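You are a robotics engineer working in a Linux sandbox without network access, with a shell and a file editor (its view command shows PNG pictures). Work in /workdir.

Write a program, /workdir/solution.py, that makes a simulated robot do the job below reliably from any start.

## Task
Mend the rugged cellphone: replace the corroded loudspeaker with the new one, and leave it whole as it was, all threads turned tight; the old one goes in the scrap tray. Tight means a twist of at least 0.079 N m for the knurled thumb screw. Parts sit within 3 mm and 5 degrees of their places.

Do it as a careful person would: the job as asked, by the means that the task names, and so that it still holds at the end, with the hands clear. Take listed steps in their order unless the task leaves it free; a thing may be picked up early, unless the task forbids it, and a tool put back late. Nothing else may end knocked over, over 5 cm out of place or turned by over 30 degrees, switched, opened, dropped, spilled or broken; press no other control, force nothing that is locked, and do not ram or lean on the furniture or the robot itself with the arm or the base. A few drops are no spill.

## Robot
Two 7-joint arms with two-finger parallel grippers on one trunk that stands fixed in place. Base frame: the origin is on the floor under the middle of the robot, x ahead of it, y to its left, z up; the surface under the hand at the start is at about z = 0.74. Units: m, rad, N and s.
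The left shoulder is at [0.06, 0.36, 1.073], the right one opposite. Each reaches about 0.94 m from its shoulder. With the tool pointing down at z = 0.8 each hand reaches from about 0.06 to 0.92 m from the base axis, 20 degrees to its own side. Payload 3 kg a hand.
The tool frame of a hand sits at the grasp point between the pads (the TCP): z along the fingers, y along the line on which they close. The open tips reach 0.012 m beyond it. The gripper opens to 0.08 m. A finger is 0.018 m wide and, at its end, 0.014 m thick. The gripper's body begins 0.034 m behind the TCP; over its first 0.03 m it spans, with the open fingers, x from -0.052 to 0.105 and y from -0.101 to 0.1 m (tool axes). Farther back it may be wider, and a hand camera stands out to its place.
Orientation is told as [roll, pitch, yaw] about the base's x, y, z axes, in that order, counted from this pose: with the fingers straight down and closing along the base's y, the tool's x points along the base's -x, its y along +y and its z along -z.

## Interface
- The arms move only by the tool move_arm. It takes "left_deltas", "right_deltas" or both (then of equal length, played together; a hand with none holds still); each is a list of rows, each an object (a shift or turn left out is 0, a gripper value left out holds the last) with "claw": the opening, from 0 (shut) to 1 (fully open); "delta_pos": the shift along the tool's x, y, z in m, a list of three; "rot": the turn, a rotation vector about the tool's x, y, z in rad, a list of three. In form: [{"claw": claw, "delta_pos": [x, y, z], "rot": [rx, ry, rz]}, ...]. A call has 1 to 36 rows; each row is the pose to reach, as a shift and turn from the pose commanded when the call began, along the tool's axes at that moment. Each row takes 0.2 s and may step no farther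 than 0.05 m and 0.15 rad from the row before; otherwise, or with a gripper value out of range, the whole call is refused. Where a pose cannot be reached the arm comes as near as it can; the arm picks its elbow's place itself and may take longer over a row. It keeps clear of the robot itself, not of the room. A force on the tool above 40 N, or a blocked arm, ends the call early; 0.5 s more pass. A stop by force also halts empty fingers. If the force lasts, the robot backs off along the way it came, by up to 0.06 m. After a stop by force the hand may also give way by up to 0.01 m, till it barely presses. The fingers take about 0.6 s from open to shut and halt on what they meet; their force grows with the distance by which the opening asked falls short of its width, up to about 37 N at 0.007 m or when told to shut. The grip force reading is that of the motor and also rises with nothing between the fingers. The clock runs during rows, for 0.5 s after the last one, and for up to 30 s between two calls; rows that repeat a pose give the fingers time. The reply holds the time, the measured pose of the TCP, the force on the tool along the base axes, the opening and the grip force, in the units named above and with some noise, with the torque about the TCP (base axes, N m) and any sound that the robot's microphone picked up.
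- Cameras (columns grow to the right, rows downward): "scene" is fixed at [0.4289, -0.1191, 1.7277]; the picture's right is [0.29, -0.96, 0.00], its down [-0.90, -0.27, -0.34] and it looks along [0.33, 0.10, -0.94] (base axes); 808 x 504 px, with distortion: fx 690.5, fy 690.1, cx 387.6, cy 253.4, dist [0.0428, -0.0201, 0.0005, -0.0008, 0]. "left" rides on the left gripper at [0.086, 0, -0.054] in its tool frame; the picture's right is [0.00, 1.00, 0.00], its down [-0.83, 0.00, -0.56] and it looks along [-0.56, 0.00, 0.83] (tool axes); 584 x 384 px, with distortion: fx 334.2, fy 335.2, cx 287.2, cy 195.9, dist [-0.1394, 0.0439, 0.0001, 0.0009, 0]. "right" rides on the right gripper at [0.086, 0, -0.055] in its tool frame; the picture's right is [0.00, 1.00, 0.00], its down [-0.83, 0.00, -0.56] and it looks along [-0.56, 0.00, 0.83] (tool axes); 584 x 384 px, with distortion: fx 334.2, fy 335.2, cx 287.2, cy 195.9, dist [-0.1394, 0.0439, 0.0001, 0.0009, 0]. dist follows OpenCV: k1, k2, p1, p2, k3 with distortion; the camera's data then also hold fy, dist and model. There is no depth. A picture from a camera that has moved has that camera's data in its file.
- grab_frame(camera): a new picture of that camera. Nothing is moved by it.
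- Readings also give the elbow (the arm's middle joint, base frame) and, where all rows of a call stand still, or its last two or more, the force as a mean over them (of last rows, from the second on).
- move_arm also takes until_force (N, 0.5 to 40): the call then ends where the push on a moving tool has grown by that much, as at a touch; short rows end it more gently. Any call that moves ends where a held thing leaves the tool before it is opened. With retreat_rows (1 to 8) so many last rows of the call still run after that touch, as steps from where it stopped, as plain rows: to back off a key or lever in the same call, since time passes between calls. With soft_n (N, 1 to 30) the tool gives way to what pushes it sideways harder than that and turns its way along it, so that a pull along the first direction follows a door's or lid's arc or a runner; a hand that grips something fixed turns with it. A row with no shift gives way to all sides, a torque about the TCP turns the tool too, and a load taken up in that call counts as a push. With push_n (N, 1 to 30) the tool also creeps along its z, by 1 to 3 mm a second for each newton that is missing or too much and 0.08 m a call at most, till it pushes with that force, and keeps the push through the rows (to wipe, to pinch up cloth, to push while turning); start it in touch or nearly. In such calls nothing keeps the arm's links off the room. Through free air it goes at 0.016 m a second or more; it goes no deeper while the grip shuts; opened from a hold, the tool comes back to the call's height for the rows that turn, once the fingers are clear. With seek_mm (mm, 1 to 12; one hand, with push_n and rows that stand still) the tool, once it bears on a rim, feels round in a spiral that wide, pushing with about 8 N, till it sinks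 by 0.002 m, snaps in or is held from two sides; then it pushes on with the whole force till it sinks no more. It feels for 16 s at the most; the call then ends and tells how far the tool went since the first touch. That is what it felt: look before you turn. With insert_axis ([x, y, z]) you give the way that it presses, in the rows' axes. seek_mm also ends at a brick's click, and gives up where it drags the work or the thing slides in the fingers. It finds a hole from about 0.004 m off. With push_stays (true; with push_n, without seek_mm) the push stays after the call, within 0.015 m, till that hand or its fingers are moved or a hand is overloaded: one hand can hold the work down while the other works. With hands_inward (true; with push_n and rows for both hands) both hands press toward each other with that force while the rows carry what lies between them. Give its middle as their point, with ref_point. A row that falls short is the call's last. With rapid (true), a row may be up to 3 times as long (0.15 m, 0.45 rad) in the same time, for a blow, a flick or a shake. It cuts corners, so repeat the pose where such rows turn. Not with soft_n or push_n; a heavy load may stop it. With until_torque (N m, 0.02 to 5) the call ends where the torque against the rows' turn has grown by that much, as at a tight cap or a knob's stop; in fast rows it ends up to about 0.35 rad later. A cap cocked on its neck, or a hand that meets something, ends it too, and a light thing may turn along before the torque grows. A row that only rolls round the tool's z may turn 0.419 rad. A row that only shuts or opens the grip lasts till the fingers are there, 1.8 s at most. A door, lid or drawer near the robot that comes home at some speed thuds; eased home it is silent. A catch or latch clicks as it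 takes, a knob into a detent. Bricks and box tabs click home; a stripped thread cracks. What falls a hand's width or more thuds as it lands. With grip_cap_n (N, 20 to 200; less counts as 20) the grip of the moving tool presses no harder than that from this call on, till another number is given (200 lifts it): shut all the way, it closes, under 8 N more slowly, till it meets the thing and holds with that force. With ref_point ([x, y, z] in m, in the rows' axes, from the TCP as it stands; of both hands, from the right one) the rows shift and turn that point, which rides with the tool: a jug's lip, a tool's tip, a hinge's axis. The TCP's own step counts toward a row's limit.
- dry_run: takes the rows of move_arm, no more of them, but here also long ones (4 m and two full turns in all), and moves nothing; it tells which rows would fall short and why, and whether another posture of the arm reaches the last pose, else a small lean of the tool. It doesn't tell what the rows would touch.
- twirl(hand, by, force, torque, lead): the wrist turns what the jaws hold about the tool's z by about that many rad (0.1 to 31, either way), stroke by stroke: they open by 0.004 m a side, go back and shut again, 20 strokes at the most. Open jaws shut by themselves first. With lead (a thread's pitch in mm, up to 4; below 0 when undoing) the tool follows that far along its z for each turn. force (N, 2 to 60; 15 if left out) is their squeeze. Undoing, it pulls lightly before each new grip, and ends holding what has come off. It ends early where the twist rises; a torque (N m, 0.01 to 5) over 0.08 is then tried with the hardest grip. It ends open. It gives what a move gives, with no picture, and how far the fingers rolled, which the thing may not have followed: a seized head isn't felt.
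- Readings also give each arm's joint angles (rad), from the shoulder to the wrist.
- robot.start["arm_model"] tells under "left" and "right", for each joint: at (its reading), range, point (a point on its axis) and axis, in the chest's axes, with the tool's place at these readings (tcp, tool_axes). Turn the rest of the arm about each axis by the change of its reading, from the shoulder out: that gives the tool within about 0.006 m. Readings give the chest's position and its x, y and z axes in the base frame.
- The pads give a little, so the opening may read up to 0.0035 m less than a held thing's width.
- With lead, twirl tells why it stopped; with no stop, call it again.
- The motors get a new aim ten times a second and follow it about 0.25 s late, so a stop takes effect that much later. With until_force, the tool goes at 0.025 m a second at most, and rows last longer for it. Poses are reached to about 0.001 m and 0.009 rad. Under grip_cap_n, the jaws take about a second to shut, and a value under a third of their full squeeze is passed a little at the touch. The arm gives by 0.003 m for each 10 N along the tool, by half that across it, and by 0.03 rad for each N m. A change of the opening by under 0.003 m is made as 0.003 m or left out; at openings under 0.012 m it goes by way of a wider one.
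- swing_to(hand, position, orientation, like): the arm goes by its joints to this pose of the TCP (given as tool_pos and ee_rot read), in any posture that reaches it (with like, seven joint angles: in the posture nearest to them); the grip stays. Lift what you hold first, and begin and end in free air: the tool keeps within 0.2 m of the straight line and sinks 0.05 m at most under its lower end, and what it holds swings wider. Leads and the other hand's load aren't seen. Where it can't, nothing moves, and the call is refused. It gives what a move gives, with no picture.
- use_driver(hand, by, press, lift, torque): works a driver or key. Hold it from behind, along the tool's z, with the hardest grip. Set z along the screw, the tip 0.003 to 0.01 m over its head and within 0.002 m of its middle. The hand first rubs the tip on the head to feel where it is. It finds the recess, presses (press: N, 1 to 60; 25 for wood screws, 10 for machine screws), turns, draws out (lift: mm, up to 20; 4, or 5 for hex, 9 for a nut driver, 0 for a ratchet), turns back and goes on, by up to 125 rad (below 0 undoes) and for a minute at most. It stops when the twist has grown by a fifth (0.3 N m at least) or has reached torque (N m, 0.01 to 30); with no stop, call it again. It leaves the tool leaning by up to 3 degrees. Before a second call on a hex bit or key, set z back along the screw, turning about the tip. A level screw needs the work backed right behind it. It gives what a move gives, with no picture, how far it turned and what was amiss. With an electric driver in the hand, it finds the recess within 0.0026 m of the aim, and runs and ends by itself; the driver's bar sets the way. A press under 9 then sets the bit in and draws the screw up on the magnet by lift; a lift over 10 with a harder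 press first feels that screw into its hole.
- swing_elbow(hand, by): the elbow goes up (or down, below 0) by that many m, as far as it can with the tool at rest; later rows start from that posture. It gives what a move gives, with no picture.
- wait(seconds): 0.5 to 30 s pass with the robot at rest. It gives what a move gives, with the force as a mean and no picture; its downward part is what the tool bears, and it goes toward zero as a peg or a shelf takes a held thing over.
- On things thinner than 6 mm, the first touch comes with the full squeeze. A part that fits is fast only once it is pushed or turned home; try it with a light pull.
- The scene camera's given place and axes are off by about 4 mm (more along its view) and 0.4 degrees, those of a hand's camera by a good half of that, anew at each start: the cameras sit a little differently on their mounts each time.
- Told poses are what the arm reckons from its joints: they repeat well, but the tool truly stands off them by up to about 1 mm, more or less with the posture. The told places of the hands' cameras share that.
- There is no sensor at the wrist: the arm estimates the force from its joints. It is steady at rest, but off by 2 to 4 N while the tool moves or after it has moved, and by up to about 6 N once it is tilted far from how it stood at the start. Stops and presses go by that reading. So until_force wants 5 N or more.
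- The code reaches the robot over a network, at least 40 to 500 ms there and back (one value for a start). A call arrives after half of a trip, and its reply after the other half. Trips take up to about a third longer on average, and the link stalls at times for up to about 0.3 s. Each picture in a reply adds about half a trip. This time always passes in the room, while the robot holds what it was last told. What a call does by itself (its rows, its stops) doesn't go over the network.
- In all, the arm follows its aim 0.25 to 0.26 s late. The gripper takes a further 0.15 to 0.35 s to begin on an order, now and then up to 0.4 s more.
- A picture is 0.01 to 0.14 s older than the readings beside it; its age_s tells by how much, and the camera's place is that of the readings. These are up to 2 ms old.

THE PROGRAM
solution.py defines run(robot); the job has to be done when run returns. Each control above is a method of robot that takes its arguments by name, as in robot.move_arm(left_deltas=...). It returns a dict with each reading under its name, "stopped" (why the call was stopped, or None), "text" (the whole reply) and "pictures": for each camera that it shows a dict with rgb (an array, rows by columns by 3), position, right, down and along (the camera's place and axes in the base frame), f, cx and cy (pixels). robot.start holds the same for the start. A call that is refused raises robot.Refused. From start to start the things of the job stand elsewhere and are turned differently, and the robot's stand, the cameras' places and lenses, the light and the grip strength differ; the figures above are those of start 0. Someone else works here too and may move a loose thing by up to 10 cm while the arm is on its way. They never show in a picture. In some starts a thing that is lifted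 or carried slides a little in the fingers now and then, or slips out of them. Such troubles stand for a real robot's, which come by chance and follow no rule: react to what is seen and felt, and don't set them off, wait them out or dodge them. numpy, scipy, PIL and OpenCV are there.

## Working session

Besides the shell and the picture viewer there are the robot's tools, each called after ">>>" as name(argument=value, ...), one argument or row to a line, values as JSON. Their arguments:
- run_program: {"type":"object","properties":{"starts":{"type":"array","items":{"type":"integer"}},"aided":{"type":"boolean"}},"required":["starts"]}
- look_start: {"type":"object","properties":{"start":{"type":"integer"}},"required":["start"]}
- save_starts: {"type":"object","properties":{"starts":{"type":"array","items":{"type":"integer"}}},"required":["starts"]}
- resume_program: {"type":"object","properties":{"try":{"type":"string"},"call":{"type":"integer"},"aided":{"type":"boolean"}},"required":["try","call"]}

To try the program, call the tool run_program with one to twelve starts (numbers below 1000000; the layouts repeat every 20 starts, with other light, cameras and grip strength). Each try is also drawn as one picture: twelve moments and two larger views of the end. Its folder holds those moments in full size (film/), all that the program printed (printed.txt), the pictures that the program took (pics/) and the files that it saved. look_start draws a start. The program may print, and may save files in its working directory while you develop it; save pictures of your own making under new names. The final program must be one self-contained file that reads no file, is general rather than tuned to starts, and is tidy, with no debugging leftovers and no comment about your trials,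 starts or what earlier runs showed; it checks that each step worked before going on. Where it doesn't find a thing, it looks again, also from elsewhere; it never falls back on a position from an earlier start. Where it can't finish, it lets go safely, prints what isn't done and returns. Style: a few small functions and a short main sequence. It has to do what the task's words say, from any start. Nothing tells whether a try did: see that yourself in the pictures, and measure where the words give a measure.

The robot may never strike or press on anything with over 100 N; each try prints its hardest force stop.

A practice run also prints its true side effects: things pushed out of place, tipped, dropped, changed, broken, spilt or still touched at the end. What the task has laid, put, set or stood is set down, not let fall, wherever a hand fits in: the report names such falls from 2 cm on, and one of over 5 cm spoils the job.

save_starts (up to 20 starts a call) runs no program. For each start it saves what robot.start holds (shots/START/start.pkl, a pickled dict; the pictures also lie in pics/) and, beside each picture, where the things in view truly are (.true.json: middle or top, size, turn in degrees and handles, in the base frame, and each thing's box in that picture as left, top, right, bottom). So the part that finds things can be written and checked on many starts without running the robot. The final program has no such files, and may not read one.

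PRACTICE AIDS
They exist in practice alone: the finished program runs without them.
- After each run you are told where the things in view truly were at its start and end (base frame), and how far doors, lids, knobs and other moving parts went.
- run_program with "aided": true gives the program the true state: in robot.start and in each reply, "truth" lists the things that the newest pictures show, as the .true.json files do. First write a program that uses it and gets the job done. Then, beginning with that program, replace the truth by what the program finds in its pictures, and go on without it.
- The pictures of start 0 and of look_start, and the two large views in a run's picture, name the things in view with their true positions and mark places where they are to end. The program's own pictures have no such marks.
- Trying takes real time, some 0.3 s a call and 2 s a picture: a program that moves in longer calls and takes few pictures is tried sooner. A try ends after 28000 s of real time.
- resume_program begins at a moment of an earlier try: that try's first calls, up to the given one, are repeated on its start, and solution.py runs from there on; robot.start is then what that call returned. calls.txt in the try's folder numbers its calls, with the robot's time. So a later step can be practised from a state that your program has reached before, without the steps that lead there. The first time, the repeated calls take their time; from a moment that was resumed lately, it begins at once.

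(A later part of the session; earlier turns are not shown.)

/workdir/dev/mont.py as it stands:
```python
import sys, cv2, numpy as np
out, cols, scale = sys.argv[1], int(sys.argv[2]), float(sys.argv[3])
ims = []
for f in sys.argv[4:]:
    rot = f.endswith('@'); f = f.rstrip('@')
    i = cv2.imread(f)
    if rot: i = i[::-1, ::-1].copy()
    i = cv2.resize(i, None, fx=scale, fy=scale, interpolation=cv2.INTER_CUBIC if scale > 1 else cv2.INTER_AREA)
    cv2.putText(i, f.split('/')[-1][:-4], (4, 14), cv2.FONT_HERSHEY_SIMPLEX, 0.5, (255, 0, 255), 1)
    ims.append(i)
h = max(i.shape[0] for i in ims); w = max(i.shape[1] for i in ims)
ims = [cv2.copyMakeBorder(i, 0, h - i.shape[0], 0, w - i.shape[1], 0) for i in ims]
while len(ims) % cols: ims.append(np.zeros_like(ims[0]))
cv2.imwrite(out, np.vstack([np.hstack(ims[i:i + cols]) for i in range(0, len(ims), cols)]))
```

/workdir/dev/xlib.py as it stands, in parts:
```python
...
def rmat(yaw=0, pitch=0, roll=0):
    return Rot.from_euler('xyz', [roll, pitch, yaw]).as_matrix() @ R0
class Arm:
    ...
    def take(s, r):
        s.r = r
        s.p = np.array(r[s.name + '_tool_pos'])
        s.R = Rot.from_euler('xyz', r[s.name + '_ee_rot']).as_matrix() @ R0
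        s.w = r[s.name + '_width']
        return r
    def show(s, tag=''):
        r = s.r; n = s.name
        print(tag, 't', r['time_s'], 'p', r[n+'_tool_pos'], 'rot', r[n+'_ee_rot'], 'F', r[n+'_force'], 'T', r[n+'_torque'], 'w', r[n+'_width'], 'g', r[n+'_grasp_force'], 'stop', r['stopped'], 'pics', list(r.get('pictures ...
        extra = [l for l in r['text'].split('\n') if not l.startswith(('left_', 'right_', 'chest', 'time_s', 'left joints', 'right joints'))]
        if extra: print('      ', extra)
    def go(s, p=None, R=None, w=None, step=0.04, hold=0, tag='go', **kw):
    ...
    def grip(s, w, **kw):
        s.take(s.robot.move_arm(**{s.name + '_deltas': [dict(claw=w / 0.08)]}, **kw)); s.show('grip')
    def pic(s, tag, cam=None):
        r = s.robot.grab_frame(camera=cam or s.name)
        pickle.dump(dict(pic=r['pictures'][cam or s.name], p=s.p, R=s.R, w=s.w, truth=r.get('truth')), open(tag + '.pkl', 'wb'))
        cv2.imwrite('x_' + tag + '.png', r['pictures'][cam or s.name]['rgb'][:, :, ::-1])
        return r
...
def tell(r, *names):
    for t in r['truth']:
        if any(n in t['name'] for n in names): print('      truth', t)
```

View /workdir/dev/a.png

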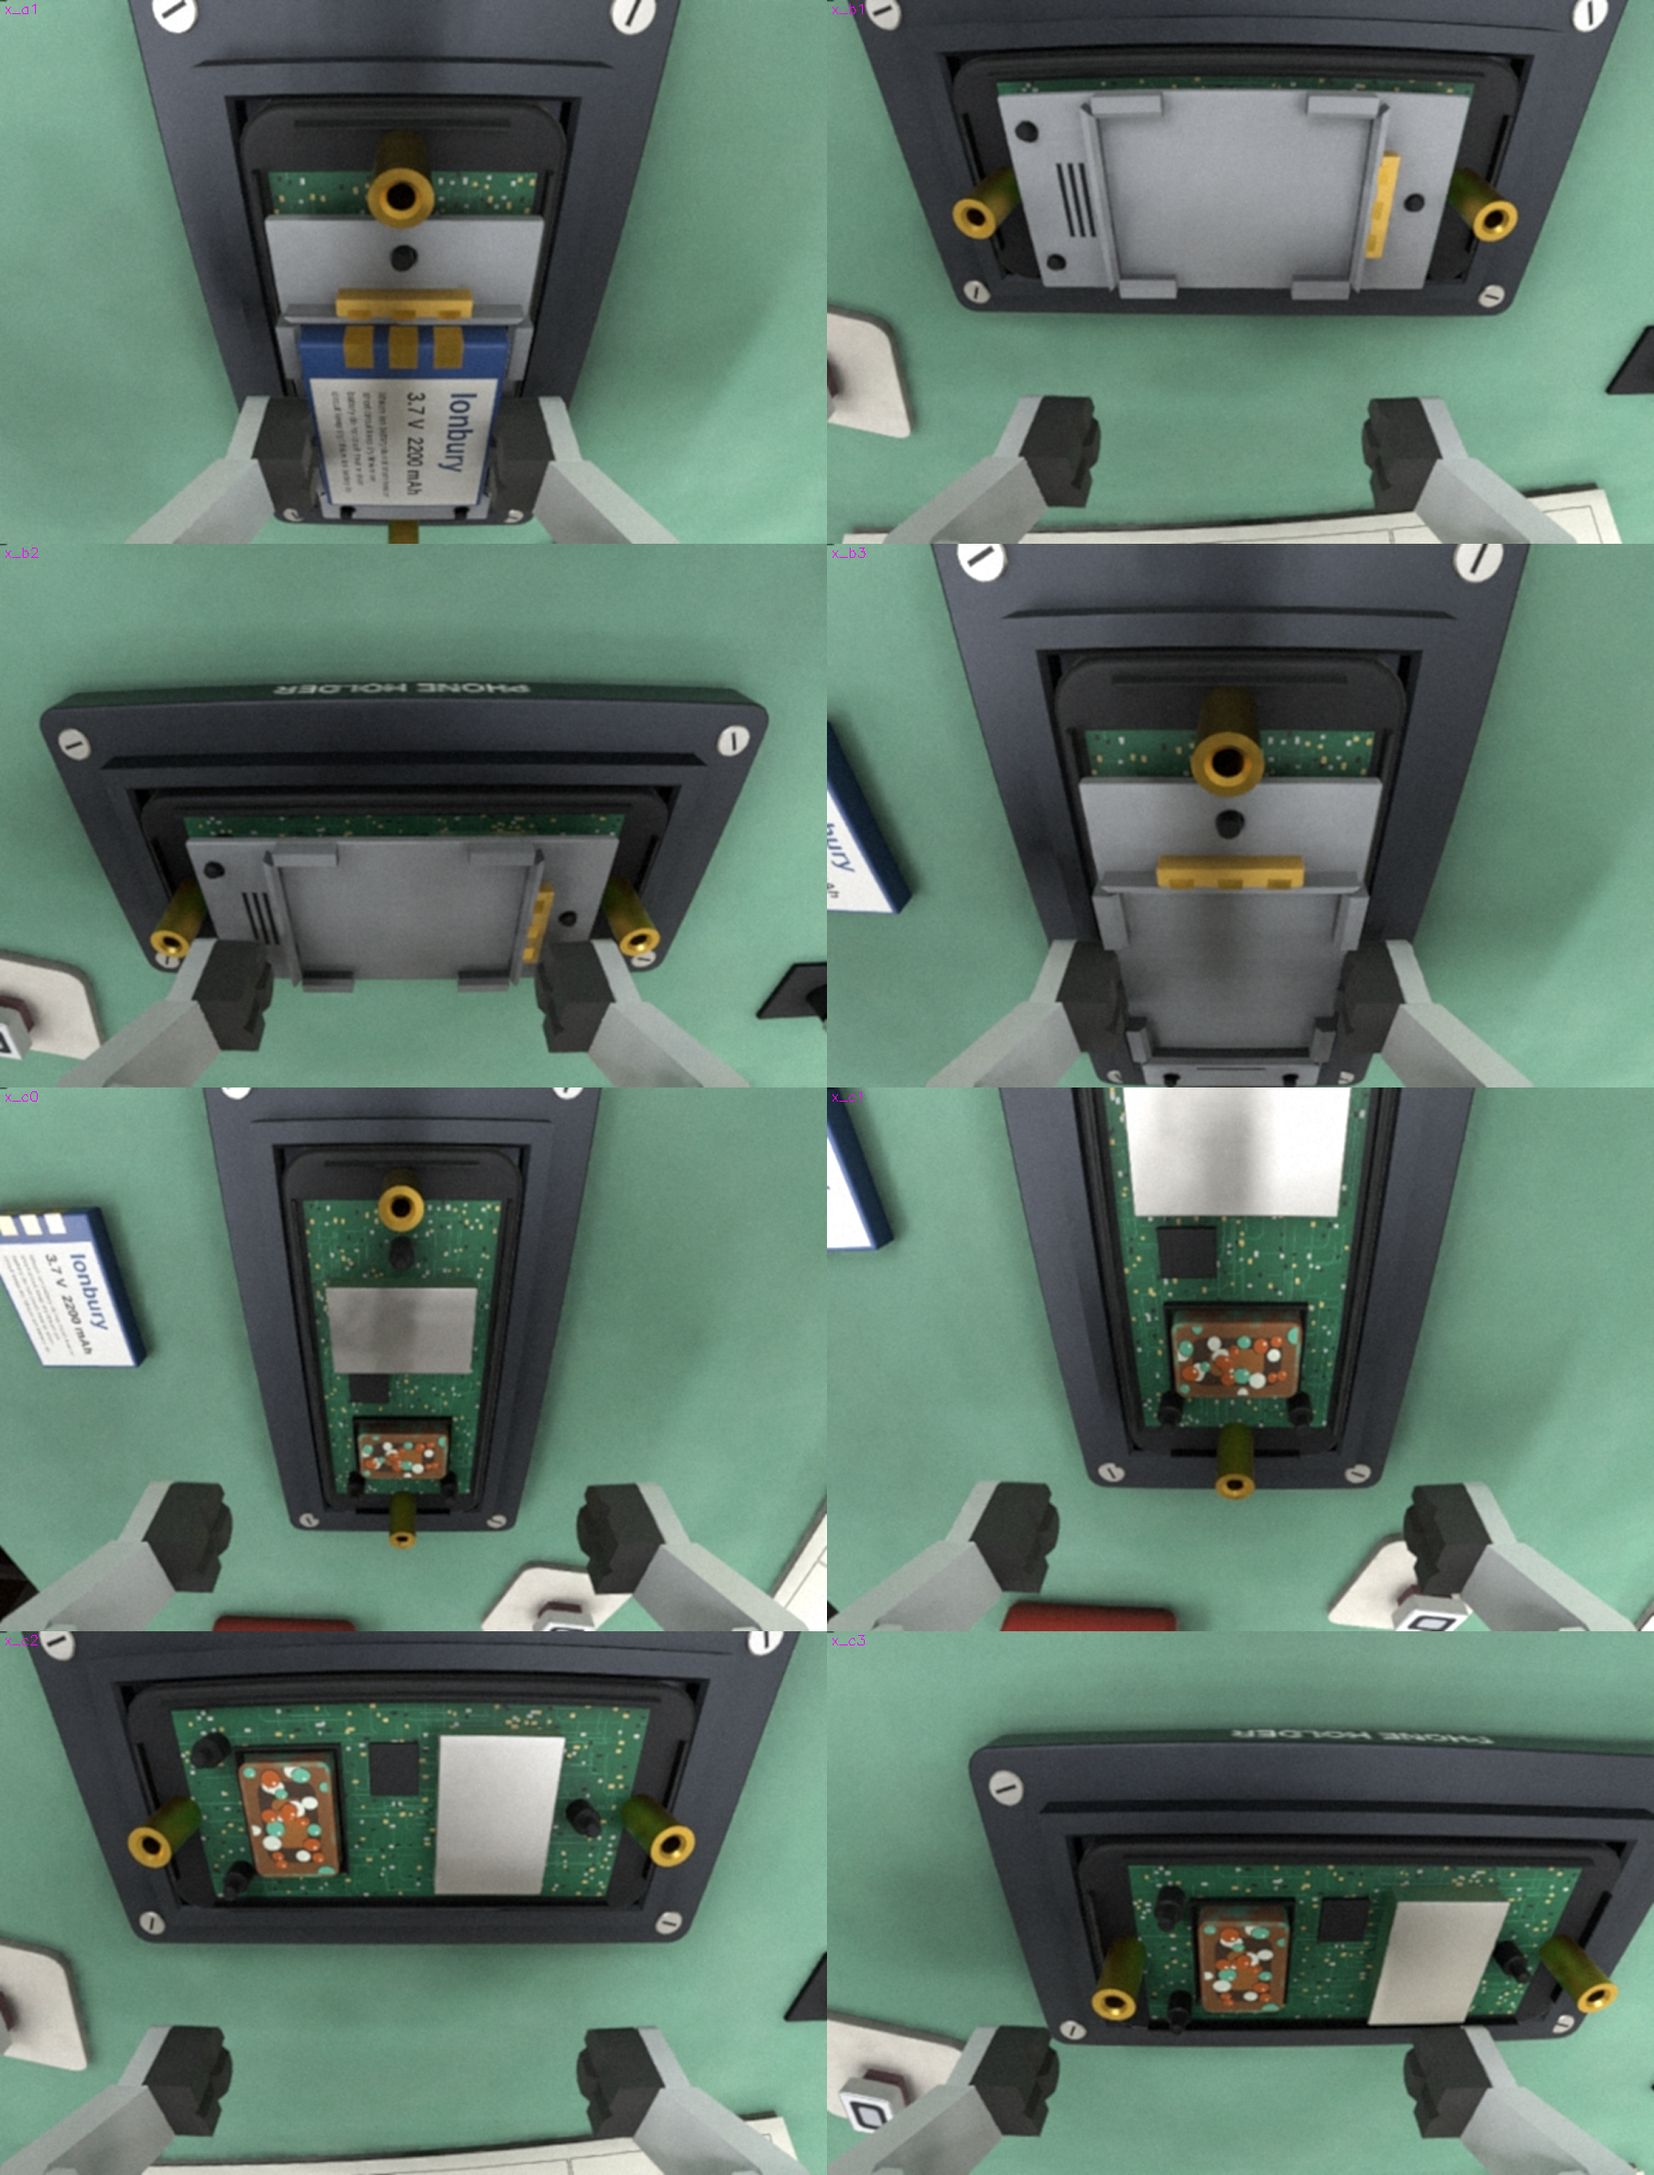

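```bash
cd /workdir; python3 - <<'EOF'
s=open('dev/xlib.py').read()
s=s.replace("'stop', r['stopped'], 'pics', list(r.get('pictures', {})))","'stop', (r['stopped'] or '')[:20])")
s=s.replace("""print('      truth', t)""","""print('      truth', t['name'], t.get('centre'), t.get('yaw'), t.get('tilt'), t.get('foot_top_z'))""")
s=s.replace("if extra: print('      ', extra)","if extra: print('      ', [e[:110] for e in extra])")
open('dev/xlib.py','w').write(s)
EOF
cat > dev/e5.py <<'EOF'
def run(robot):
    L = Arm(robot, 'left')
    c = np.array([0.608, 0.11, 0.766])
    Y = rmat(-np.pi/2)
    pk = np.array([0.608, 0.083])
    L.go([*pk, 0.80], Y, w=0.04)
    L.go([*pk, 0.777], Y, hold=1)
    L.pic('a0')
    L.grip(0.0); tell(L.r, 'corr')
    L.pic('a1')
    L.go(L.p + [0, 0, 0.02], step=0.005); tell(L.r, 'corr')
    L.go(L.p + [0, 0, 0.01])
    L.go([0.538, -0.13, 0.807], rmat(-1.0)); L.pic('a2')
    L.go([0.538, -0.13, 0.77])
    L.go([0.538, -0.13, 0.75], step=0.003, until_force=6); tell(L.r, 'corr')
    L.grip(0.04)
    L.go(L.p + [0, 0, 0.06]); L.pic('a3'); tell(L.r, 'corr')
    L.go([*pk, 0.80], Y); L.pic('b0')
    L.go([pk[0], pk[1]-0.03, 0.80], Y); L.pic('b1')
    L.go([pk[0]+0.02, pk[1], 0.80], rmat(0)); L.pic('b2')
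    N = rmat(np.radians(-105))
    L.go([0.694, -0.059, 0.81], N); L.pic('c0')
    L.go([0.694, -0.059, 0.7685], N, hold=1); L.pic('c1')
    L.grip(0.0); tell(L.r, 'new')
    L.go(L.p + [0, 0, 0.04]); L.pic('c2'); tell(L.r, 'new')
    L.go([*pk, 0.805], Y); L.pic('c3')
    L.go([*pk, 0.783], Y, hold=1); L.pic('c4'); tell(L.r, 'new')
    L.go([*pk, 0.77], Y, step=0.002, until_force=8); tell(L.r, 'new')
    L.grip(0.04); tell(L.r, 'new')
    L.go(L.p + [0, 0, 0.03]); L.pic('c5'); tell(L.r, 'new')
    # frame
    L.go([0.599, 0.301, 0.81], Y, w=0.062); L.pic('d0')
    L.go([0.599, 0.301, 0.76], Y)
    L.go([0.599, 0.301, 0.745], Y, step=0.003, until_force=6)
    L.go(L.p + [0, 0, 0.0005])
    L.grip(0.0); tell(L.r, 'frame')
    L.go(L.p + [0, 0, 0.05]); L.pic('d1'); tell(L.r, 'frame')
    L.go([0.608, 0.11, 0.805], Y); L.pic('d2')
    L.go([0.608, 0.11, 0.788], Y, hold=1); L.pic('d3'); tell(L.r, 'frame')
    L.go([0.608, 0.11, 0.775], Y, step=0.002, until_force=6); tell(L.r, 'frame')
    L.grip(0.06); tell(L.r, 'frame')
    L.go(L.p + [0, 0, 0.03]); L.pic('d4'); tell(L.r, 'frame')
    # battery
    L.go([0.498, 0.131, 0.81], Y, w=0.055); L.pic('e0')
    L.go([0.498, 0.131, 0.754], Y, hold=1)
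    L.grip(0.0); tell(L.r, 'batt')
    L.go(L.p + [0, 0, 0.05]); L.pic('e1')
    L.go([0.608, 0.11, 0.805], Y)
    L.go([0.608, 0.11, 0.792], Y, hold=1); L.pic('e2'); tell(L.r, 'batt')
    L.go([0.608, 0.11, 0.778], Y, step=0.002, until_force=6); tell(L.r, 'batt')
    L.grip(0.055); tell(L.r, 'batt')
    L.go(L.p + [0, 0, 0.03]); L.pic('e3'); tell(L.r, 'batt', 'frame')
    # shell
    L.go([0.509, 0.28, 0.82], Y, w=0.08)
    L.go([0.509, 0.28, 0.758], Y, hold=1)
    L.grip(0.0)
    L.go(L.p + [0, 0, 0.06]); L.pic('f0')
    L.go([0.608, 0.11, 0.815], Y)
    L.go([0.608, 0.11, 0.802], Y, hold=1); L.pic('f1'); tell(L.r, 'shell')
    L.go([0.608, 0.11, 0.772], Y, step=0.002, until_force=6); tell(L.r, 'shell')
    L.grip(0.08); tell(L.r, 'shell')
    L.go(L.p + [0, 0, 0.04]); L.pic('f2'); tell(L.r, 'shell')
EOF
cat dev/xlib.py dev/e5.py > solution.py
```

```text
(no output)
```

>>> resume_program(
  try="005_start4",
  call=99,
  aided=true,
)

```text
start 4: the program ran to its end; ended at 581 s after 76 calls; force stops 0; side effects: none; picture: runs/006_start4/film.png
truly, at the start (base frame, m): new loudspeaker middle [0.694, -0.059, 0.755], turned -105.0 degrees; yellow rear shell middle [0.608, 0.11, 0.771], turned -90.0 degrees; knurled thumb screw middle [0.608, 0.165, 0.782], turned -90.0 degrees; knurled thumb screw middle [0.608, 0.055, 0.782], turned -90.0 degrees; scrap tray top [0.538, -0.13, 0.744], turned -90.0 degrees; rugged cellphone middle [0.608, 0.11, 0.766], turned -90.0 degrees; scrap tray middle [0.538, -0.13, 0.751], turned -90.0 degrees; screw stand middle [0.688, 0.31, 0.746], turned -90.0 degrees; spare part rest middle [0.694, -0.059, 0.746], turned -105.0 degrees; leaflet middle [0.897, 0.101, 0.873], turned -82.0 degrees
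truly, at the end (base frame, m): yellow rear shell middle [0.608, 0.109, 0.771], turned -90.0 degrees; corroded loudspeaker middle [0.538, -0.13, 0.747], turned -58.0 degrees; scrap tray top [0.538, -0.13, 0.744], turned -90.0 degrees; rugged cellphone middle [0.608, 0.11, 0.766], turned -90.0 degrees; spare part rest middle [0.694, -0.059, 0.746], turned -105.0 degrees; screw stand middle [0.687, 0.31, 0.746], turned -90.0 degrees; scrap tray middle [0.538, -0.13, 0.751], turned -90.0 degrees; leaflet middle [0.897, 0.101, 0.873], turned -82.0 degrees
9, 0.1, -0.1] T [-0.01, 0.31, 0.13] w 0.0372 g 37.1 stop 
      truth blue battery [0.608, 0.11, 0.782] -90.0 1 [0.777, 0.786]
go t 559.4 p [0.6081, 0.1094, 0.7846] rot [0.002, 0.0, -1.566] F [1.5, -0.2, -1.2] T [-0.02, 0.32, 0.06] w 0.0372 g 36.7 stop stopped in row 7 (le
       ['stopped in row 7 (left hand): the force on the tool changed by as much as was asked; the commanded pose now li']
      truth blue battery [0.608, 0.109, 0.775] -90.0 0 [0.771, 0.779]
grip t 560.8 p [0.6082, 0.1095, 0.7846] rot [0.002, 0.0, -1.566] F [1.7, 0.0, -1.5] T [-0.03, 0.34, 0.06] w 0.055 g 0.2 stop 
      truth blue battery [0.608, 0.109, 0.775] -90.0 0 [0.771, 0.779]
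go t 561.7 p [0.6075, 0.1102, 0.8139] rot [0.002, 0.002, -1.566] F [1.1, 0.2, -1.1] T [0.13, 0.17, -0.12] w 0.055 g 0.1 stop 
      truth grey inner frame [0.608, 0.109, 0.771] -90.0 0 [0.768, 0.775]
      truth blue battery [0.608, 0.109, 0.775] -90.0 0 [0.771, 0.779]
go t 564.5 p [0.5113, 0.279, 0.8208] rot [0.002, 0.002, -1.574] F [1.3, 0.3, 0.6] T [-0.05, 0.28, 0.07] w 0.08 g 0.1 stop 
go t 565.9 p [0.5081, 0.2808, 0.7577] rot [0.002, 0.002, -1.574] F [1.1, 0.3, -0.4] T [0.08, 0.32, -0.11] w 0.08 g 0.0 stop 
grip t 568.1 p [0.5079, 0.2806, 0.7578] rot [-0.002, 0.002, -1.574] F [0.6, 0.0, 4.9] T [0.46, 0.55, -0.07] w 0.0573 g 37.4 stop 
go t 569.2 p [0.5076, 0.2806, 0.8169] rot [0.0, 0.002, -1.574] F [1.1, -0.2, -1.0] T [0.04, 0.22, -0.11] w 0.0573 g 36.9 stop 
go t 572.0 p [0.609, 0.1108, 0.8168] rot [-0.002, 0.0, -1.573] F [0.7, 0.1, -1.7] T [0.12, 0.1, -0.16] w 0.0573 g 37.1 stop 
go t 573.9 p [0.6075, 0.1098, 0.8006] rot [-0.002, 0.0, -1.564] F [0.0, -0.8, -0.5] T [0.26, -0.04, -0.17] w 0.0573 g 37.2 stop 
      truth yellow rear shell [0.607, 0.109, 0.793] -89.0 0 [0.783, 0.803]
go t 577.9 p [0.6082, 0.1105, 0.7788] rot [0.0, 0.0, -1.573] F [0.5, -0.5, 0.1] T [0.32, 0.07, -0.15] w 0.0573 g 36.9 stop stopped in row 14 (l
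       ['stopped in row 14 (left hand): the force on the tool changed by as much as was asked; the commanded pose now l']
      truth yellow rear shell [0.608, 0.109, 0.771] -90.0 0 [0.761, 0.781]
grip t 579.2 p [0.6082, 0.1105, 0.7788] rot [0.0, 0.0, -1.573] F [0.6, -0.8, 0.2] T [0.3, 0.06, -0.15] w 0.08 g 0.0 stop 
      truth yellow rear shell [0.608, 0.109, 0.771] -90.0 0 [0.761, 0.781]
go t 580.3 p [0.6077, 0.1102, 0.8191] rot [0.0, 0.0, -1.573] F [0.2, 1.2, -1.4] T [0.02, 0.13, -0.25] w 0.08 g 0.1 stop 
      truth yellow rear shell [0.608, 0.109, 0.771] -90.0 0 [0.761, 0.781]
```

```bash
cd /workdir; R=runs/006_start4; cut -c1-150 $R/printed.txt | grep -v "^       \[" | head -66; tail -n 1 $R/calls.txt; python3 dev/mont.py dev/a.png 3 1 $R/x_{a1,a2,a3,b0,b1,b2,c1,c4,c5,d0,d3,e0}.png
```

```text
go t 493.4 p [0.6085, 0.0826, 0.8001] rot [0.004, 0.002, -1.573] F [2.1, -0.3, 0.1] T [0.08, 0.23, 0.07] w 0.0399 g 0.1 stop 
go t 494.5 p [0.6072, 0.0831, 0.7769] rot [-0.005, -0.007, -1.569] F [-0.3, -0.1, -0.9] T [0.1, 0.09, 0.09] w 0.0397 g 0.0 stop 
grip t 496.2 p [0.6073, 0.0831, 0.777] rot [-0.005, -0.005, -1.569] F [0.7, 0.1, -1.0] T [0.07, 0.16, 0.07] w 0.0269 g 37.2 stop 
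      truth corroded loudspeaker [0.608, 0.084, 0.765] -90.0 0 [0.761, 0.768]
go t 498.2 p [0.6079, 0.0834, 0.797] rot [-0.005, -0.005, -1.569] F [0.9, -0.6, -1.3] T [0.16, 0.09, -0.11] w 0.0269 g 36.7 stop 
      truth corroded loudspeaker [0.608, 0.084, 0.785] -90.0 0 [0.781, 0.788]
go t 499.2 p [0.608, 0.0823, 0.8069] rot [-0.005, -0.005, -1.569] F [0.9, 0.2, 0.0] T [0.05, 0.11, 0.06] w 0.0269 g 36.9 stop 
go t 501.1 p [0.5377, -0.1291, 0.8068] rot [0.002, 0.005, -1.002] F [0.8, 0.0, -0.3] T [0.05, 0.25, -0.05] w 0.0269 g 37.1 stop 
go t 502.5 p [0.5381, -0.1306, 0.7699] rot [0.0, 0.003, -1.006] F [3.2, 0.2, -0.5] T [-0.01, 0.34, -0.07] w 0.0269 g 37.3 stop 
go t 504.3 p [0.5381, -0.1307, 0.7601] rot [0.0, 0.003, -1.006] F [2.9, -1.6, -1.2] T [0.19, 0.27, -0.04] w 0.0269 g 37.1 stop stopped in row 5 (le
      truth corroded loudspeaker [0.538, -0.13, 0.748] -58.0 0 [0.744, 0.751]
grip t 505.6 p [0.5381, -0.1308, 0.76] rot [0.0, 0.003, -1.006] F [2.8, -1.6, -1.1] T [0.19, 0.26, -0.03] w 0.0399 g 0.1 stop 
go t 506.8 p [0.5376, -0.13, 0.82] rot [0.0, 0.003, -1.006] F [0.4, -1.1, 0.2] T [0.2, -0.04, -0.1] w 0.0399 g 0.1 stop 
      truth corroded loudspeaker [0.538, -0.13, 0.747] -58.0 0 [0.744, 0.751]
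go t 509.1 p [0.6067, 0.0827, 0.8001] rot [0.004, -0.004, -1.571] F [-0.3, -0.5, 0.0] T [0.07, 0.19, 0.09] w 0.0399 g 0.1 stop 
go t 510.4 p [0.6088, 0.0536, 0.8] rot [-0.005, 0.009, -1.564] F [0.0, 1.9, -0.5] T [-0.14, 0.28, 0.15] w 0.0399 g 0.0 stop 
go t 513.9 p [0.6276, 0.0835, 0.7994] rot [-0.011, -0.002, 0.0] F [1.4, 0.0, -0.9] T [-0.06, 0.25, -0.2] w 0.0399 g 0.1 stop 
go t 517.7 p [0.6944, -0.0598, 0.8098] rot [-0.003, 0.007, -1.833] F [0.7, -0.2, -0.5] T [-0.15, 0.36, -0.05] w 0.0399 g 0.1 stop 
go t 519.4 p [0.6937, -0.0592, 0.7688] rot [0.0, -0.002, -1.838] F [0.3, -0.3, -0.4] T [-0.15, 0.26, 0.12] w 0.0399 g 0.2 stop 
grip t 521.0 p [0.6937, -0.059, 0.7688] rot [0.0, -0.002, -1.838] F [0.0, 0.0, 0.0] T [-0.19, 0.23, 0.1] w 0.0269 g 36.6 stop 
      truth new loudspeaker [0.694, -0.059, 0.756] -105.0 0 [0.752, 0.759]
go t 522.1 p [0.6932, -0.0587, 0.8081] rot [-0.002, -0.002, -1.838] F [0.8, -0.9, -0.1] T [0.17, 0.23, 0.09] w 0.0269 g 36.9 stop 
      truth new loudspeaker [0.693, -0.059, 0.795] -105.0 0 [0.791, 0.798]
go t 524.2 p [0.607, 0.0822, 0.8038] rot [0.007, -0.002, -1.566] F [1.1, -0.7, -0.1] T [0.13, 0.29, 0.05] w 0.0269 g 36.8 stop 
go t 525.6 p [0.6085, 0.0832, 0.7842] rot [-0.002, 0.0, -1.567] F [1.0, 0.9, -0.4] T [0.06, 0.22, 0.02] w 0.0269 g 37.0 stop 
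      truth new loudspeaker [0.608, 0.084, 0.771] -90.0 0 [0.768, 0.775]
go t 527.9 p [0.6084, 0.0831, 0.7787] rot [-0.002, 0.0, -1.574] F [2.0, -2.3, -0.1] T [0.42, 0.38, 0.02] w 0.0269 g 37.1 stop stopped in row 6 (le
      truth new loudspeaker [0.608, 0.083, 0.766] -90.0 0 [0.762, 0.769]
grip t 529.3 p [0.6084, 0.0831, 0.7787] rot [-0.002, 0.0, -1.576] F [2.0, -2.3, 0.1] T [0.43, 0.38, 0.02] w 0.0399 g 0.0 stop 
      truth new loudspeaker [0.608, 0.083, 0.764] -90.0 0 [0.761, 0.768]
go t 530.2 p [0.6082, 0.0834, 0.8084] rot [-0.002, 0.0, -1.574] F [1.7, 0.8, -1.4] T [0.03, 0.24, 0.03] w 0.0399 g 0.1 stop 
      truth new loudspeaker [0.608, 0.083, 0.764] -90.0 0 [0.761, 0.768]
go t 532.5 p [0.599, 0.3009, 0.8111] rot [0.0, -0.002, -1.576] F [2.1, 0.0, -0.4] T [0.28, 0.23, 0.05] w 0.0617 g 0.1 stop 
go t 533.9 p [0.5993, 0.3003, 0.7597] rot [-0.002, 0.0, -1.567] F [-0.7, -0.4, 0.6] T [0.04, -0.02, 0.13] w 0.0617 g 0.0 stop 
go t 535.7 p [0.5994, 0.3013, 0.7529] rot [-0.002, 0.0, -1.565] F [0.2, 1.1, 0.1] T [-0.05, 0.23, 0.13] w 0.0617 g 0.1 stop stopped in row 5 (le
go t 536.6 p [0.5996, 0.3012, 0.7529] rot [-0.002, 0.0, -1.565] F [0.8, 1.0, -0.6] T [-0.06, 0.23, 0.13] w 0.0617 g 0.0 stop 
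grip t 538.4 p [0.5996, 0.3012, 0.7529] rot [-0.002, 0.0, -1.565] F [0.6, 0.8, -0.8] T [-0.05, 0.26, 0.15] w 0.0458 g 36.8 stop 
      truth grey inner frame [0.6, 0.301, 0.743] -90.0 0 [0.74, 0.746]
go t 539.6 p [0.5988, 0.3009, 0.8034] rot [-0.002, 0.0, -1.565] F [2.5, -0.3, 0.5] T [0.07, 0.32, 0.16] w 0.0458 g 36.9 stop 
      truth grey inner frame [0.599, 0.301, 0.794] -90.0 0 [0.791, 0.797]
go t 541.9 p [0.6076, 0.1097, 0.804] rot [0.007, 0.007, -1.573] F [0.7, -0.6, -2.1] T [0.1, 0.18, 0.15] w 0.0458 g 36.6 stop 
go t 543.3 p [0.6078, 0.1104, 0.7884] rot [-0.002, -0.002, -1.574] F [1.7, 0.1, -1.8] T [-0.02, 0.3, 0.32] w 0.0458 g 37.4 stop 
      truth grey inner frame [0.608, 0.11, 0.779] -91.0 0 [0.775, 0.782]
go t 545.5 p [0.6083, 0.1103, 0.781] rot [-0.004, -0.002, -1.574] F [1.6, -0.4, 1.3] T [-0.01, 0.15, 0.23] w 0.0458 g 36.7 stop stopped in row 6 (le
      truth grey inner frame [0.608, 0.11, 0.771] -91.0 0 [0.768, 0.775]
grip t 546.7 p [0.6083, 0.1103, 0.781] rot [-0.004, -0.002, -1.574] F [1.6, -0.2, 1.2] T [-0.03, 0.15, 0.2] w 0.0598 g 0.1 stop 
      truth grey inner frame [0.608, 0.11, 0.771] -91.0 0 [0.768, 0.775]
go t 547.6 p [0.6075, 0.1103, 0.8109] rot [-0.004, -0.002, -1.574] F [1.7, -0.1, -1.1] T [0.22, 0.17, 0.01] w 0.0598 g 0.1 stop 
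      truth grey inner frame [0.608, 0.11, 0.771] -91.0 0 [0.768, 0.775]
go t 549.5 p [0.4985, 0.1307, 0.8098] rot [0.005, -0.003, -1.564] F [1.8, -0.8, 0.2] T [0.16, 0.31, 0.01] w 0.0548 g 0.1 stop 
go t 551.2 p [0.4974, 0.1309, 0.754] rot [-0.002, 0.005, -1.574] F [0.0, 0.1, 0.5] T [-0.08, 0.09, -0.14] w 0.0548 g 0.1 stop 
grip t 553.0 p [0.4976, 0.1307, 0.7538] rot [-0.002, 0.005, -1.574] F [0.0, -0.3, 0.4] T [-0.03, 0.09, -0.13] w 0.0372 g 36.6 stop 
      truth blue battery [0.498, 0.131, 0.744] -90.0 0 [0.74, 0.748]
go t 554.1 p [0.4975, 0.1309, 0.8038] rot [-0.003, 0.007, -1.574] F [1.4, -1.2, -1.0] T [0.24, 0.2, -0.1] w 0.0372 g 37.0 stop 
go t 555.8 p [0.6085, 0.1105, 0.8059] rot [-0.002, -0.004, -1.574] F [0.1, -0.2, -1.0] T [0.04, 0.08, -0.07] w 0.0372 g 36.8 stop 
go t 556.9 p [0.6076, 0.1097, 0.7913] rot [0.0, -0.004, -1.567] F [1.9, 0.1, -0.1] T [-0.01, 0.31, 0.13] w 0.0372 g 37.1 stop 
      truth blue battery [0.608, 0.11, 0.782] -90.0 1 [0.777, 0.786]
go t 559.4 p [0.6081, 0.1094, 0.7846] rot [0.002, 0.0, -1.566] F [1.5, -0.2, -1.2] T [-0.02, 0.32, 0.06] w 0.0372 g 36.7 stop stopped in row 7 (le
      truth blue battery [0.608, 0.109, 0.775] -90.0 0 [0.771, 0.779]
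grip t 560.8 p [0.6082, 0.1095, 0.7846] rot [0.002, 0.0, -1.566] F [1.7, 0.0, -1.5] T [-0.03, 0.34, 0.06] w 0.055 g 0.2 stop 
      truth blue battery [0.608, 0.109, 0.775] -90.0 0 [0.771, 0.779]
go t 561.7 p [0.6075, 0.1102, 0.8139] rot [0.002, 0.002, -1.566] F [1.1, 0.2, -1.1] T [0.13, 0.17, -0.12] w 0.055 g 0.1 stop 
      truth grey inner frame [0.608, 0.109, 0.771] -90.0 0 [0.768, 0.775]
      truth blue battery [0.608, 0.109, 0.775] -90.0 0 [0.771, 0.779]
go t 564.5 p [0.5113, 0.279, 0.8208] rot [0.002, 0.002, -1.574] F [1.3, 0.3, 0.6] T [-0.05, 0.28, 0.07] w 0.08 g 0.1 stop 
go t 565.9 p [0.5081, 0.2808, 0.7577] rot [0.002, 0.002, -1.574] F [1.1, 0.3, -0.4] T [0.08, 0.32, -0.11] w 0.08 g 0.0 stop 
175 580.5 s grab_frame
```

View /workdir/dev/a.png

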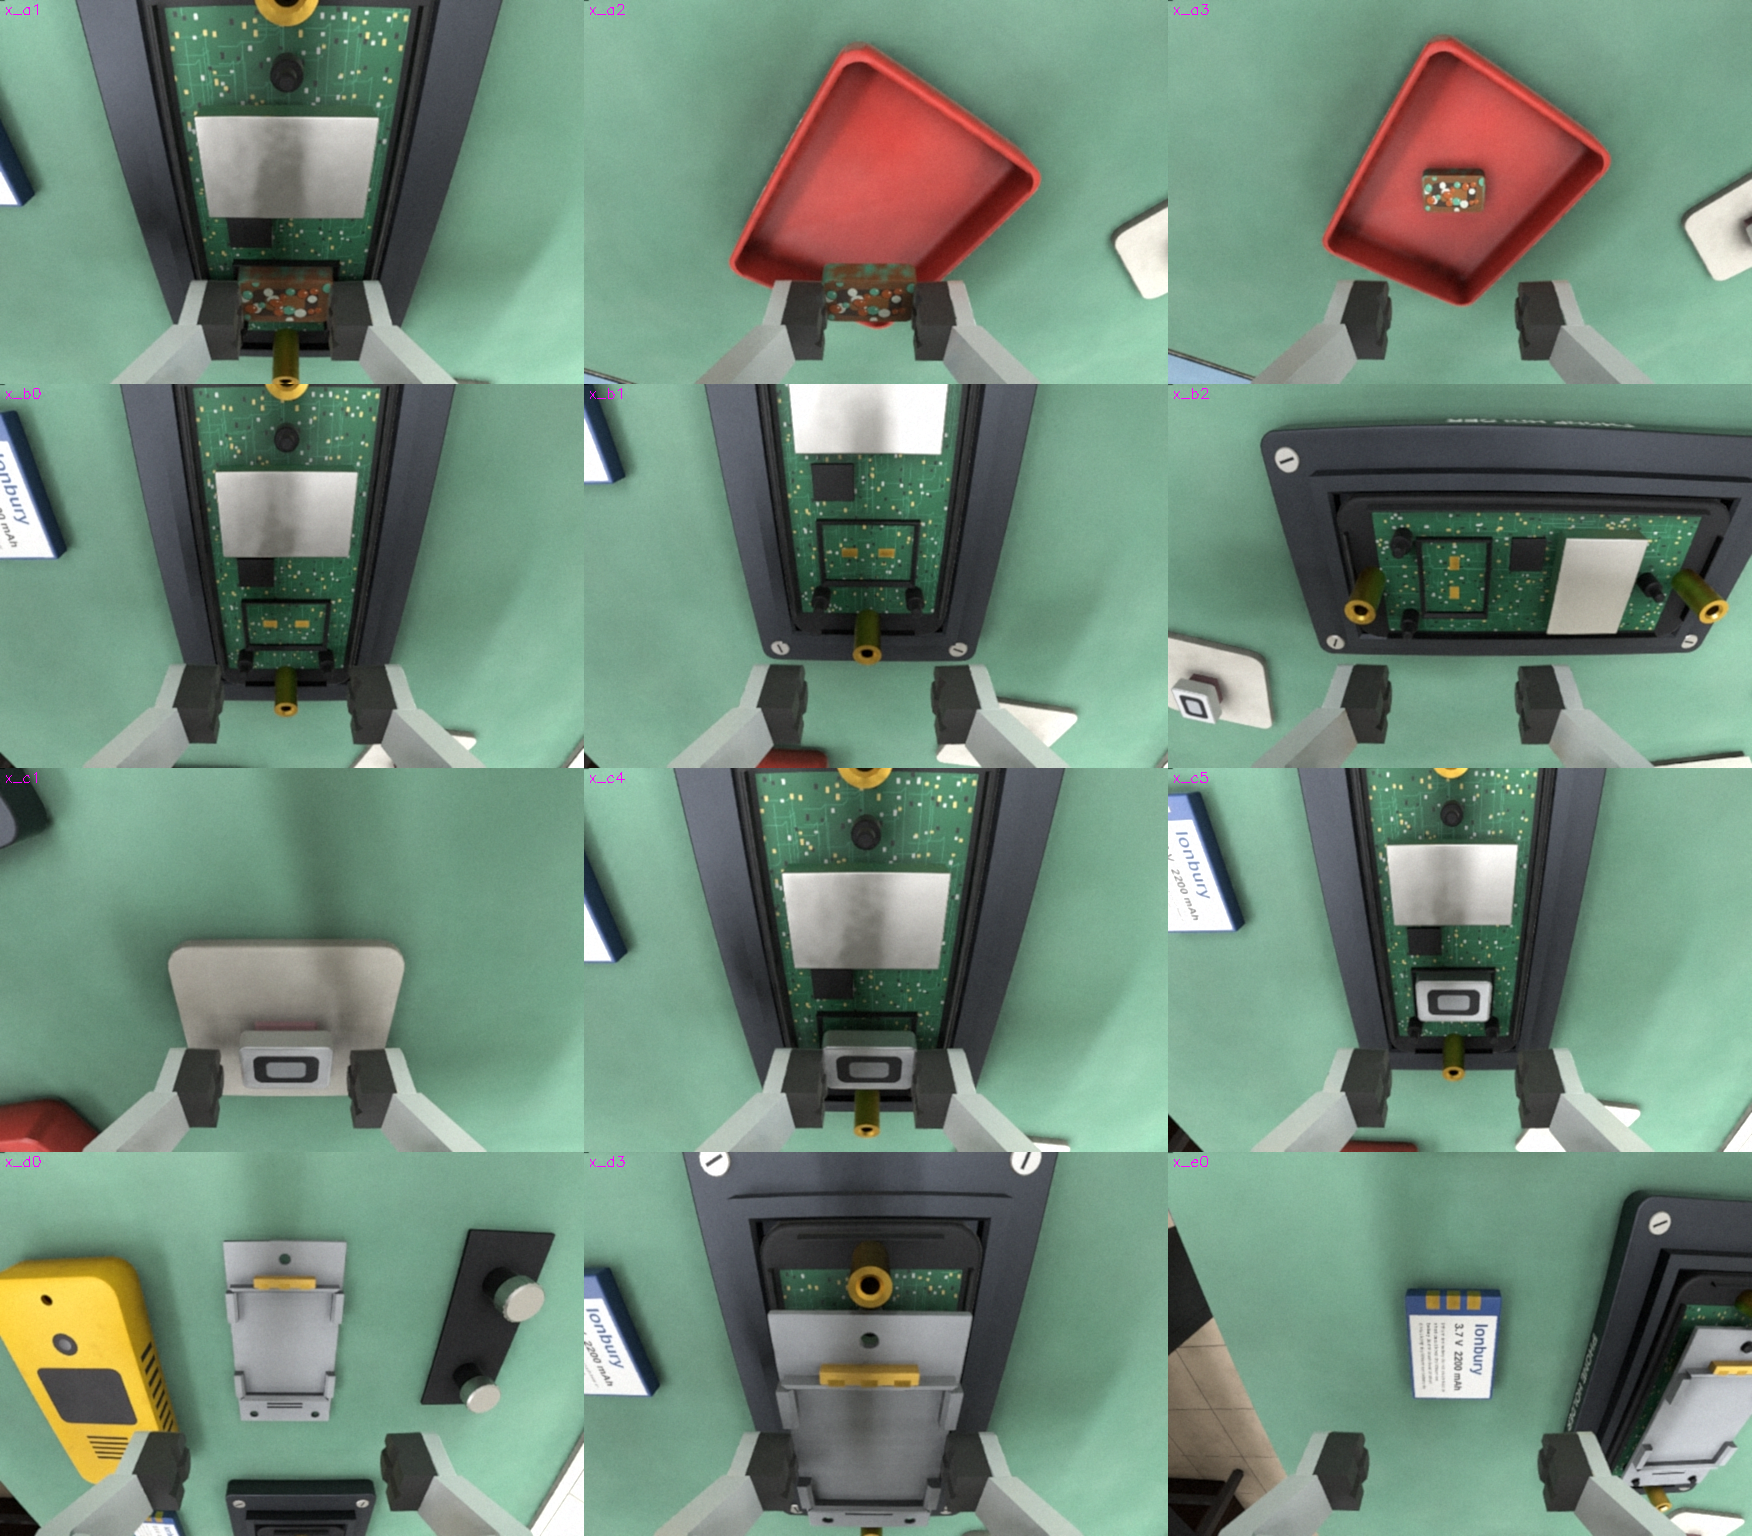

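```bash
cd /workdir; cat > dev/e6.py <<'EOF'
def run(robot):
    L = Arm(robot, 'left')
    c = np.array([0.608, 0.11, 0.766])
    Z = rmat(0)
    for k, (dy, sy) in enumerate([(0.055, 0.334), (-0.055, 0.286)]):
        L.go([0.687, sy, 0.82], Z, w=0.03); L.pic(f'a{k}')
        L.go([0.687, sy, 0.7675], Z, hold=1)
        L.grip(0); tell(L.r, 'thumb')
        L.go(L.p + [0, 0, 0.05]); L.pic(f'b{k}'); tell(L.r, 'thumb')
        L.go([c[0], c[1] + dy, 0.818], Z)
        L.go([c[0], c[1] + dy, 0.807], Z, hold=1); L.pic(f'c{k}'); tell(L.r, 'thumb')
        L.go([c[0], c[1] + dy, 0.795], Z, step=0.002, until_force=6); tell(L.r, 'thumb')
        for j in range(5):
            r = L.take(robot.twirl(hand='left', by=31, force=15, lead=0.7, torque=0.12 if k == 0 else 0.1)); L.show('twirl'); tell(r, 'thumb')
            if r['stopped']: print(r['text']); break
        L.pic(f'd{k}')
        if k == 0:
            L.grip(0)
            L.take(robot.wait(seconds=1)); L.show('wait')
            for j in range(6):
                L.take(robot.move_arm(left_deltas=[dict(rot=[0, 0, 0.01])] * 3)); L.show('turn'); tell(L.r, 'thumb')
            L.grip(0.03)
            L.take(robot.wait(seconds=1)); L.show('wait')
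        L.go(L.p + [0, 0, 0.04])
EOF
cat dev/xlib.py dev/e6.py > solution.py
```

```text
(no output)
```

>>> resume_program(
  try="006_start4",
  call=174,
  aided=true,
)

```text
start 4: the program ran to its end; ended at 933 s after 40 calls; force stops 0; side effects: none; picture: runs/007_start4/film.png
truly, at the start (base frame, m): new loudspeaker middle [0.694, -0.059, 0.755], turned -105.0 degrees; yellow rear shell middle [0.608, 0.11, 0.771], turned -90.0 degrees; knurled thumb screw middle [0.608, 0.165, 0.782], turned -90.0 degrees; knurled thumb screw middle [0.608, 0.055, 0.782], turned -90.0 degrees; scrap tray top [0.538, -0.13, 0.744], turned -90.0 degrees; rugged cellphone middle [0.608, 0.11, 0.766], turned -90.0 degrees; scrap tray middle [0.538, -0.13, 0.751], turned -90.0 degrees; screw stand middle [0.688, 0.31, 0.746], turned -90.0 degrees; spare part rest middle [0.694, -0.059, 0.746], turned -105.0 degrees; leaflet middle [0.897, 0.101, 0.873], turned -82.0 degrees
truly, at the end (base frame, m): yellow rear shell middle [0.608, 0.11, 0.771], turned -90.0 degrees; knurled thumb screw middle [0.608, 0.055, 0.782], turned -110.0 degrees; corroded loudspeaker middle [0.538, -0.13, 0.747], turned -58.0 degrees; scrap tray top [0.538, -0.13, 0.744], turned -90.0 degrees; rugged cellphone middle [0.608, 0.11, 0.766], turned -90.0 degrees; spare part rest middle [0.694, -0.059, 0.746], turned -105.0 degrees; scrap tray middle [0.538, -0.13, 0.751], turned -90.0 degrees; screw stand middle [0.687, 0.31, 0.746], turned -90.0 degrees; leaflet middle [0.897, 0.101, 0.873], turned -82.0 degrees
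.803]
go t 777.7 p [0.6081, 0.0547, 0.8003] rot [-0.002, 0.0, -0.003] F [-0.4, -0.2, -0.3] T [0.27, 0.07, 0.2] w 0.0147 g 36.8 stop stopped in row 6 (le
       ['stopped in row 6 (left hand): the force on the tool changed by as much as was asked; the commanded pose now li']
      truth knurled thumb screw [0.608, 0.165, 0.782] -117.0 0 [0.773, 0.791]
      truth knurled thumb screw [0.608, 0.055, 0.787] -103.0 0 [0.778, 0.796]
twirl t 844.2 p [0.6076, 0.0549, 0.8002] rot [-0.009, 0.003, 1.904] F [1.5, 0.2, -0.4] T [0.01, 0.22, -0.06] w 0.0248 g 0.1 stop 
       ['fingers rolled: 20.071', 'strokes: 7']
      truth knurled thumb screw [0.608, 0.165, 0.782] -117.0 0 [0.773, 0.791]
      truth knurled thumb screw [0.608, 0.055, 0.784] -172.0 0 [0.775, 0.793]
twirl t 906.0 p [0.6076, 0.0549, 0.7998] rot [-0.014, 0.009, 1.895] F [1.2, 2.1, 1.4] T [-0.13, 0.15, -0.07] w 0.0248 g 0.0 stop 
       ['fingers rolled: 15.708', 'strokes: 6']
      truth knurled thumb screw [0.608, 0.165, 0.782] -117.0 0 [0.773, 0.791]
      truth knurled thumb screw [0.608, 0.055, 0.783] 8.0 0 [0.774, 0.792]
twirl t 931.4 p [0.6079, 0.0552, 0.7999] rot [0.014, 0.012, -2.524] F [2.3, 1.5, -0.5] T [-0.07, 0.21, -0.04] w 0.0248 g 0.2 stop the twist at the wri
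       ['fingers rolled: 1.763', 'strokes: 3', 'stopped: the twist at the wrist rose to the torque asked for']
      truth knurled thumb screw [0.608, 0.165, 0.782] -117.0 0 [0.773, 0.791]
      truth knurled thumb screw [0.608, 0.055, 0.782] -110.0 0 [0.773, 0.791]
time_s: 931.4
left_tool_pos: [0.6079, 0.0552, 0.7999]
left_ee_rot: [0.014, 0.012, -2.524]
left_force: [2.3, 1.5, -0.5]
left_mean force: [2.31, 1.51, -0.54]
left_torque: [-0.07, 0.21, -0.04]
left_width: 0.0248
left_grasp_force: 0.2
left_joint angles: [0.031, 0.714, 0.489, 1.894, -0.539, 0.649, -1.67]
left_elbow: [0.3209, 0.313, 1.264]
right_tool_pos: [0.6223, -0.214, 1.0244]
right_ee_rot: [0.0, -0.002, 0.0]
right_force: [-1.7, 0.3, 0.0]
right_mean force: [-1.45, 0.32, -0.18]
right_torque: [-0.16, -0.32, -0.1]
right_width: 0.08
right_grasp_force: 0.1
right_joint angles: [0.176, 0.143, 0.08, 2.011, -0.016, 0.986, 0.264]
right_elbow: [0.184, -0.3311, 1.3741]
chest position: [0.0001, -0.0, 1.0731]
chest axes: [[1.0, 0.0, 0.0], [0.0, 1.0, 0.0], [0.0, 0.0, 1.0]]
fingers rolled: 1.763
strokes: 3
stopped: the twist at the wrist rose to the torque asked for
go t 932.9 p [0.6073, 0.0554, 0.84] rot [0.012, 0.012, -2.524] F [2.5, -0.8, -1.7] T [0.27, 0.13, -0.19] w 0.0248 g 0.0 stop
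```

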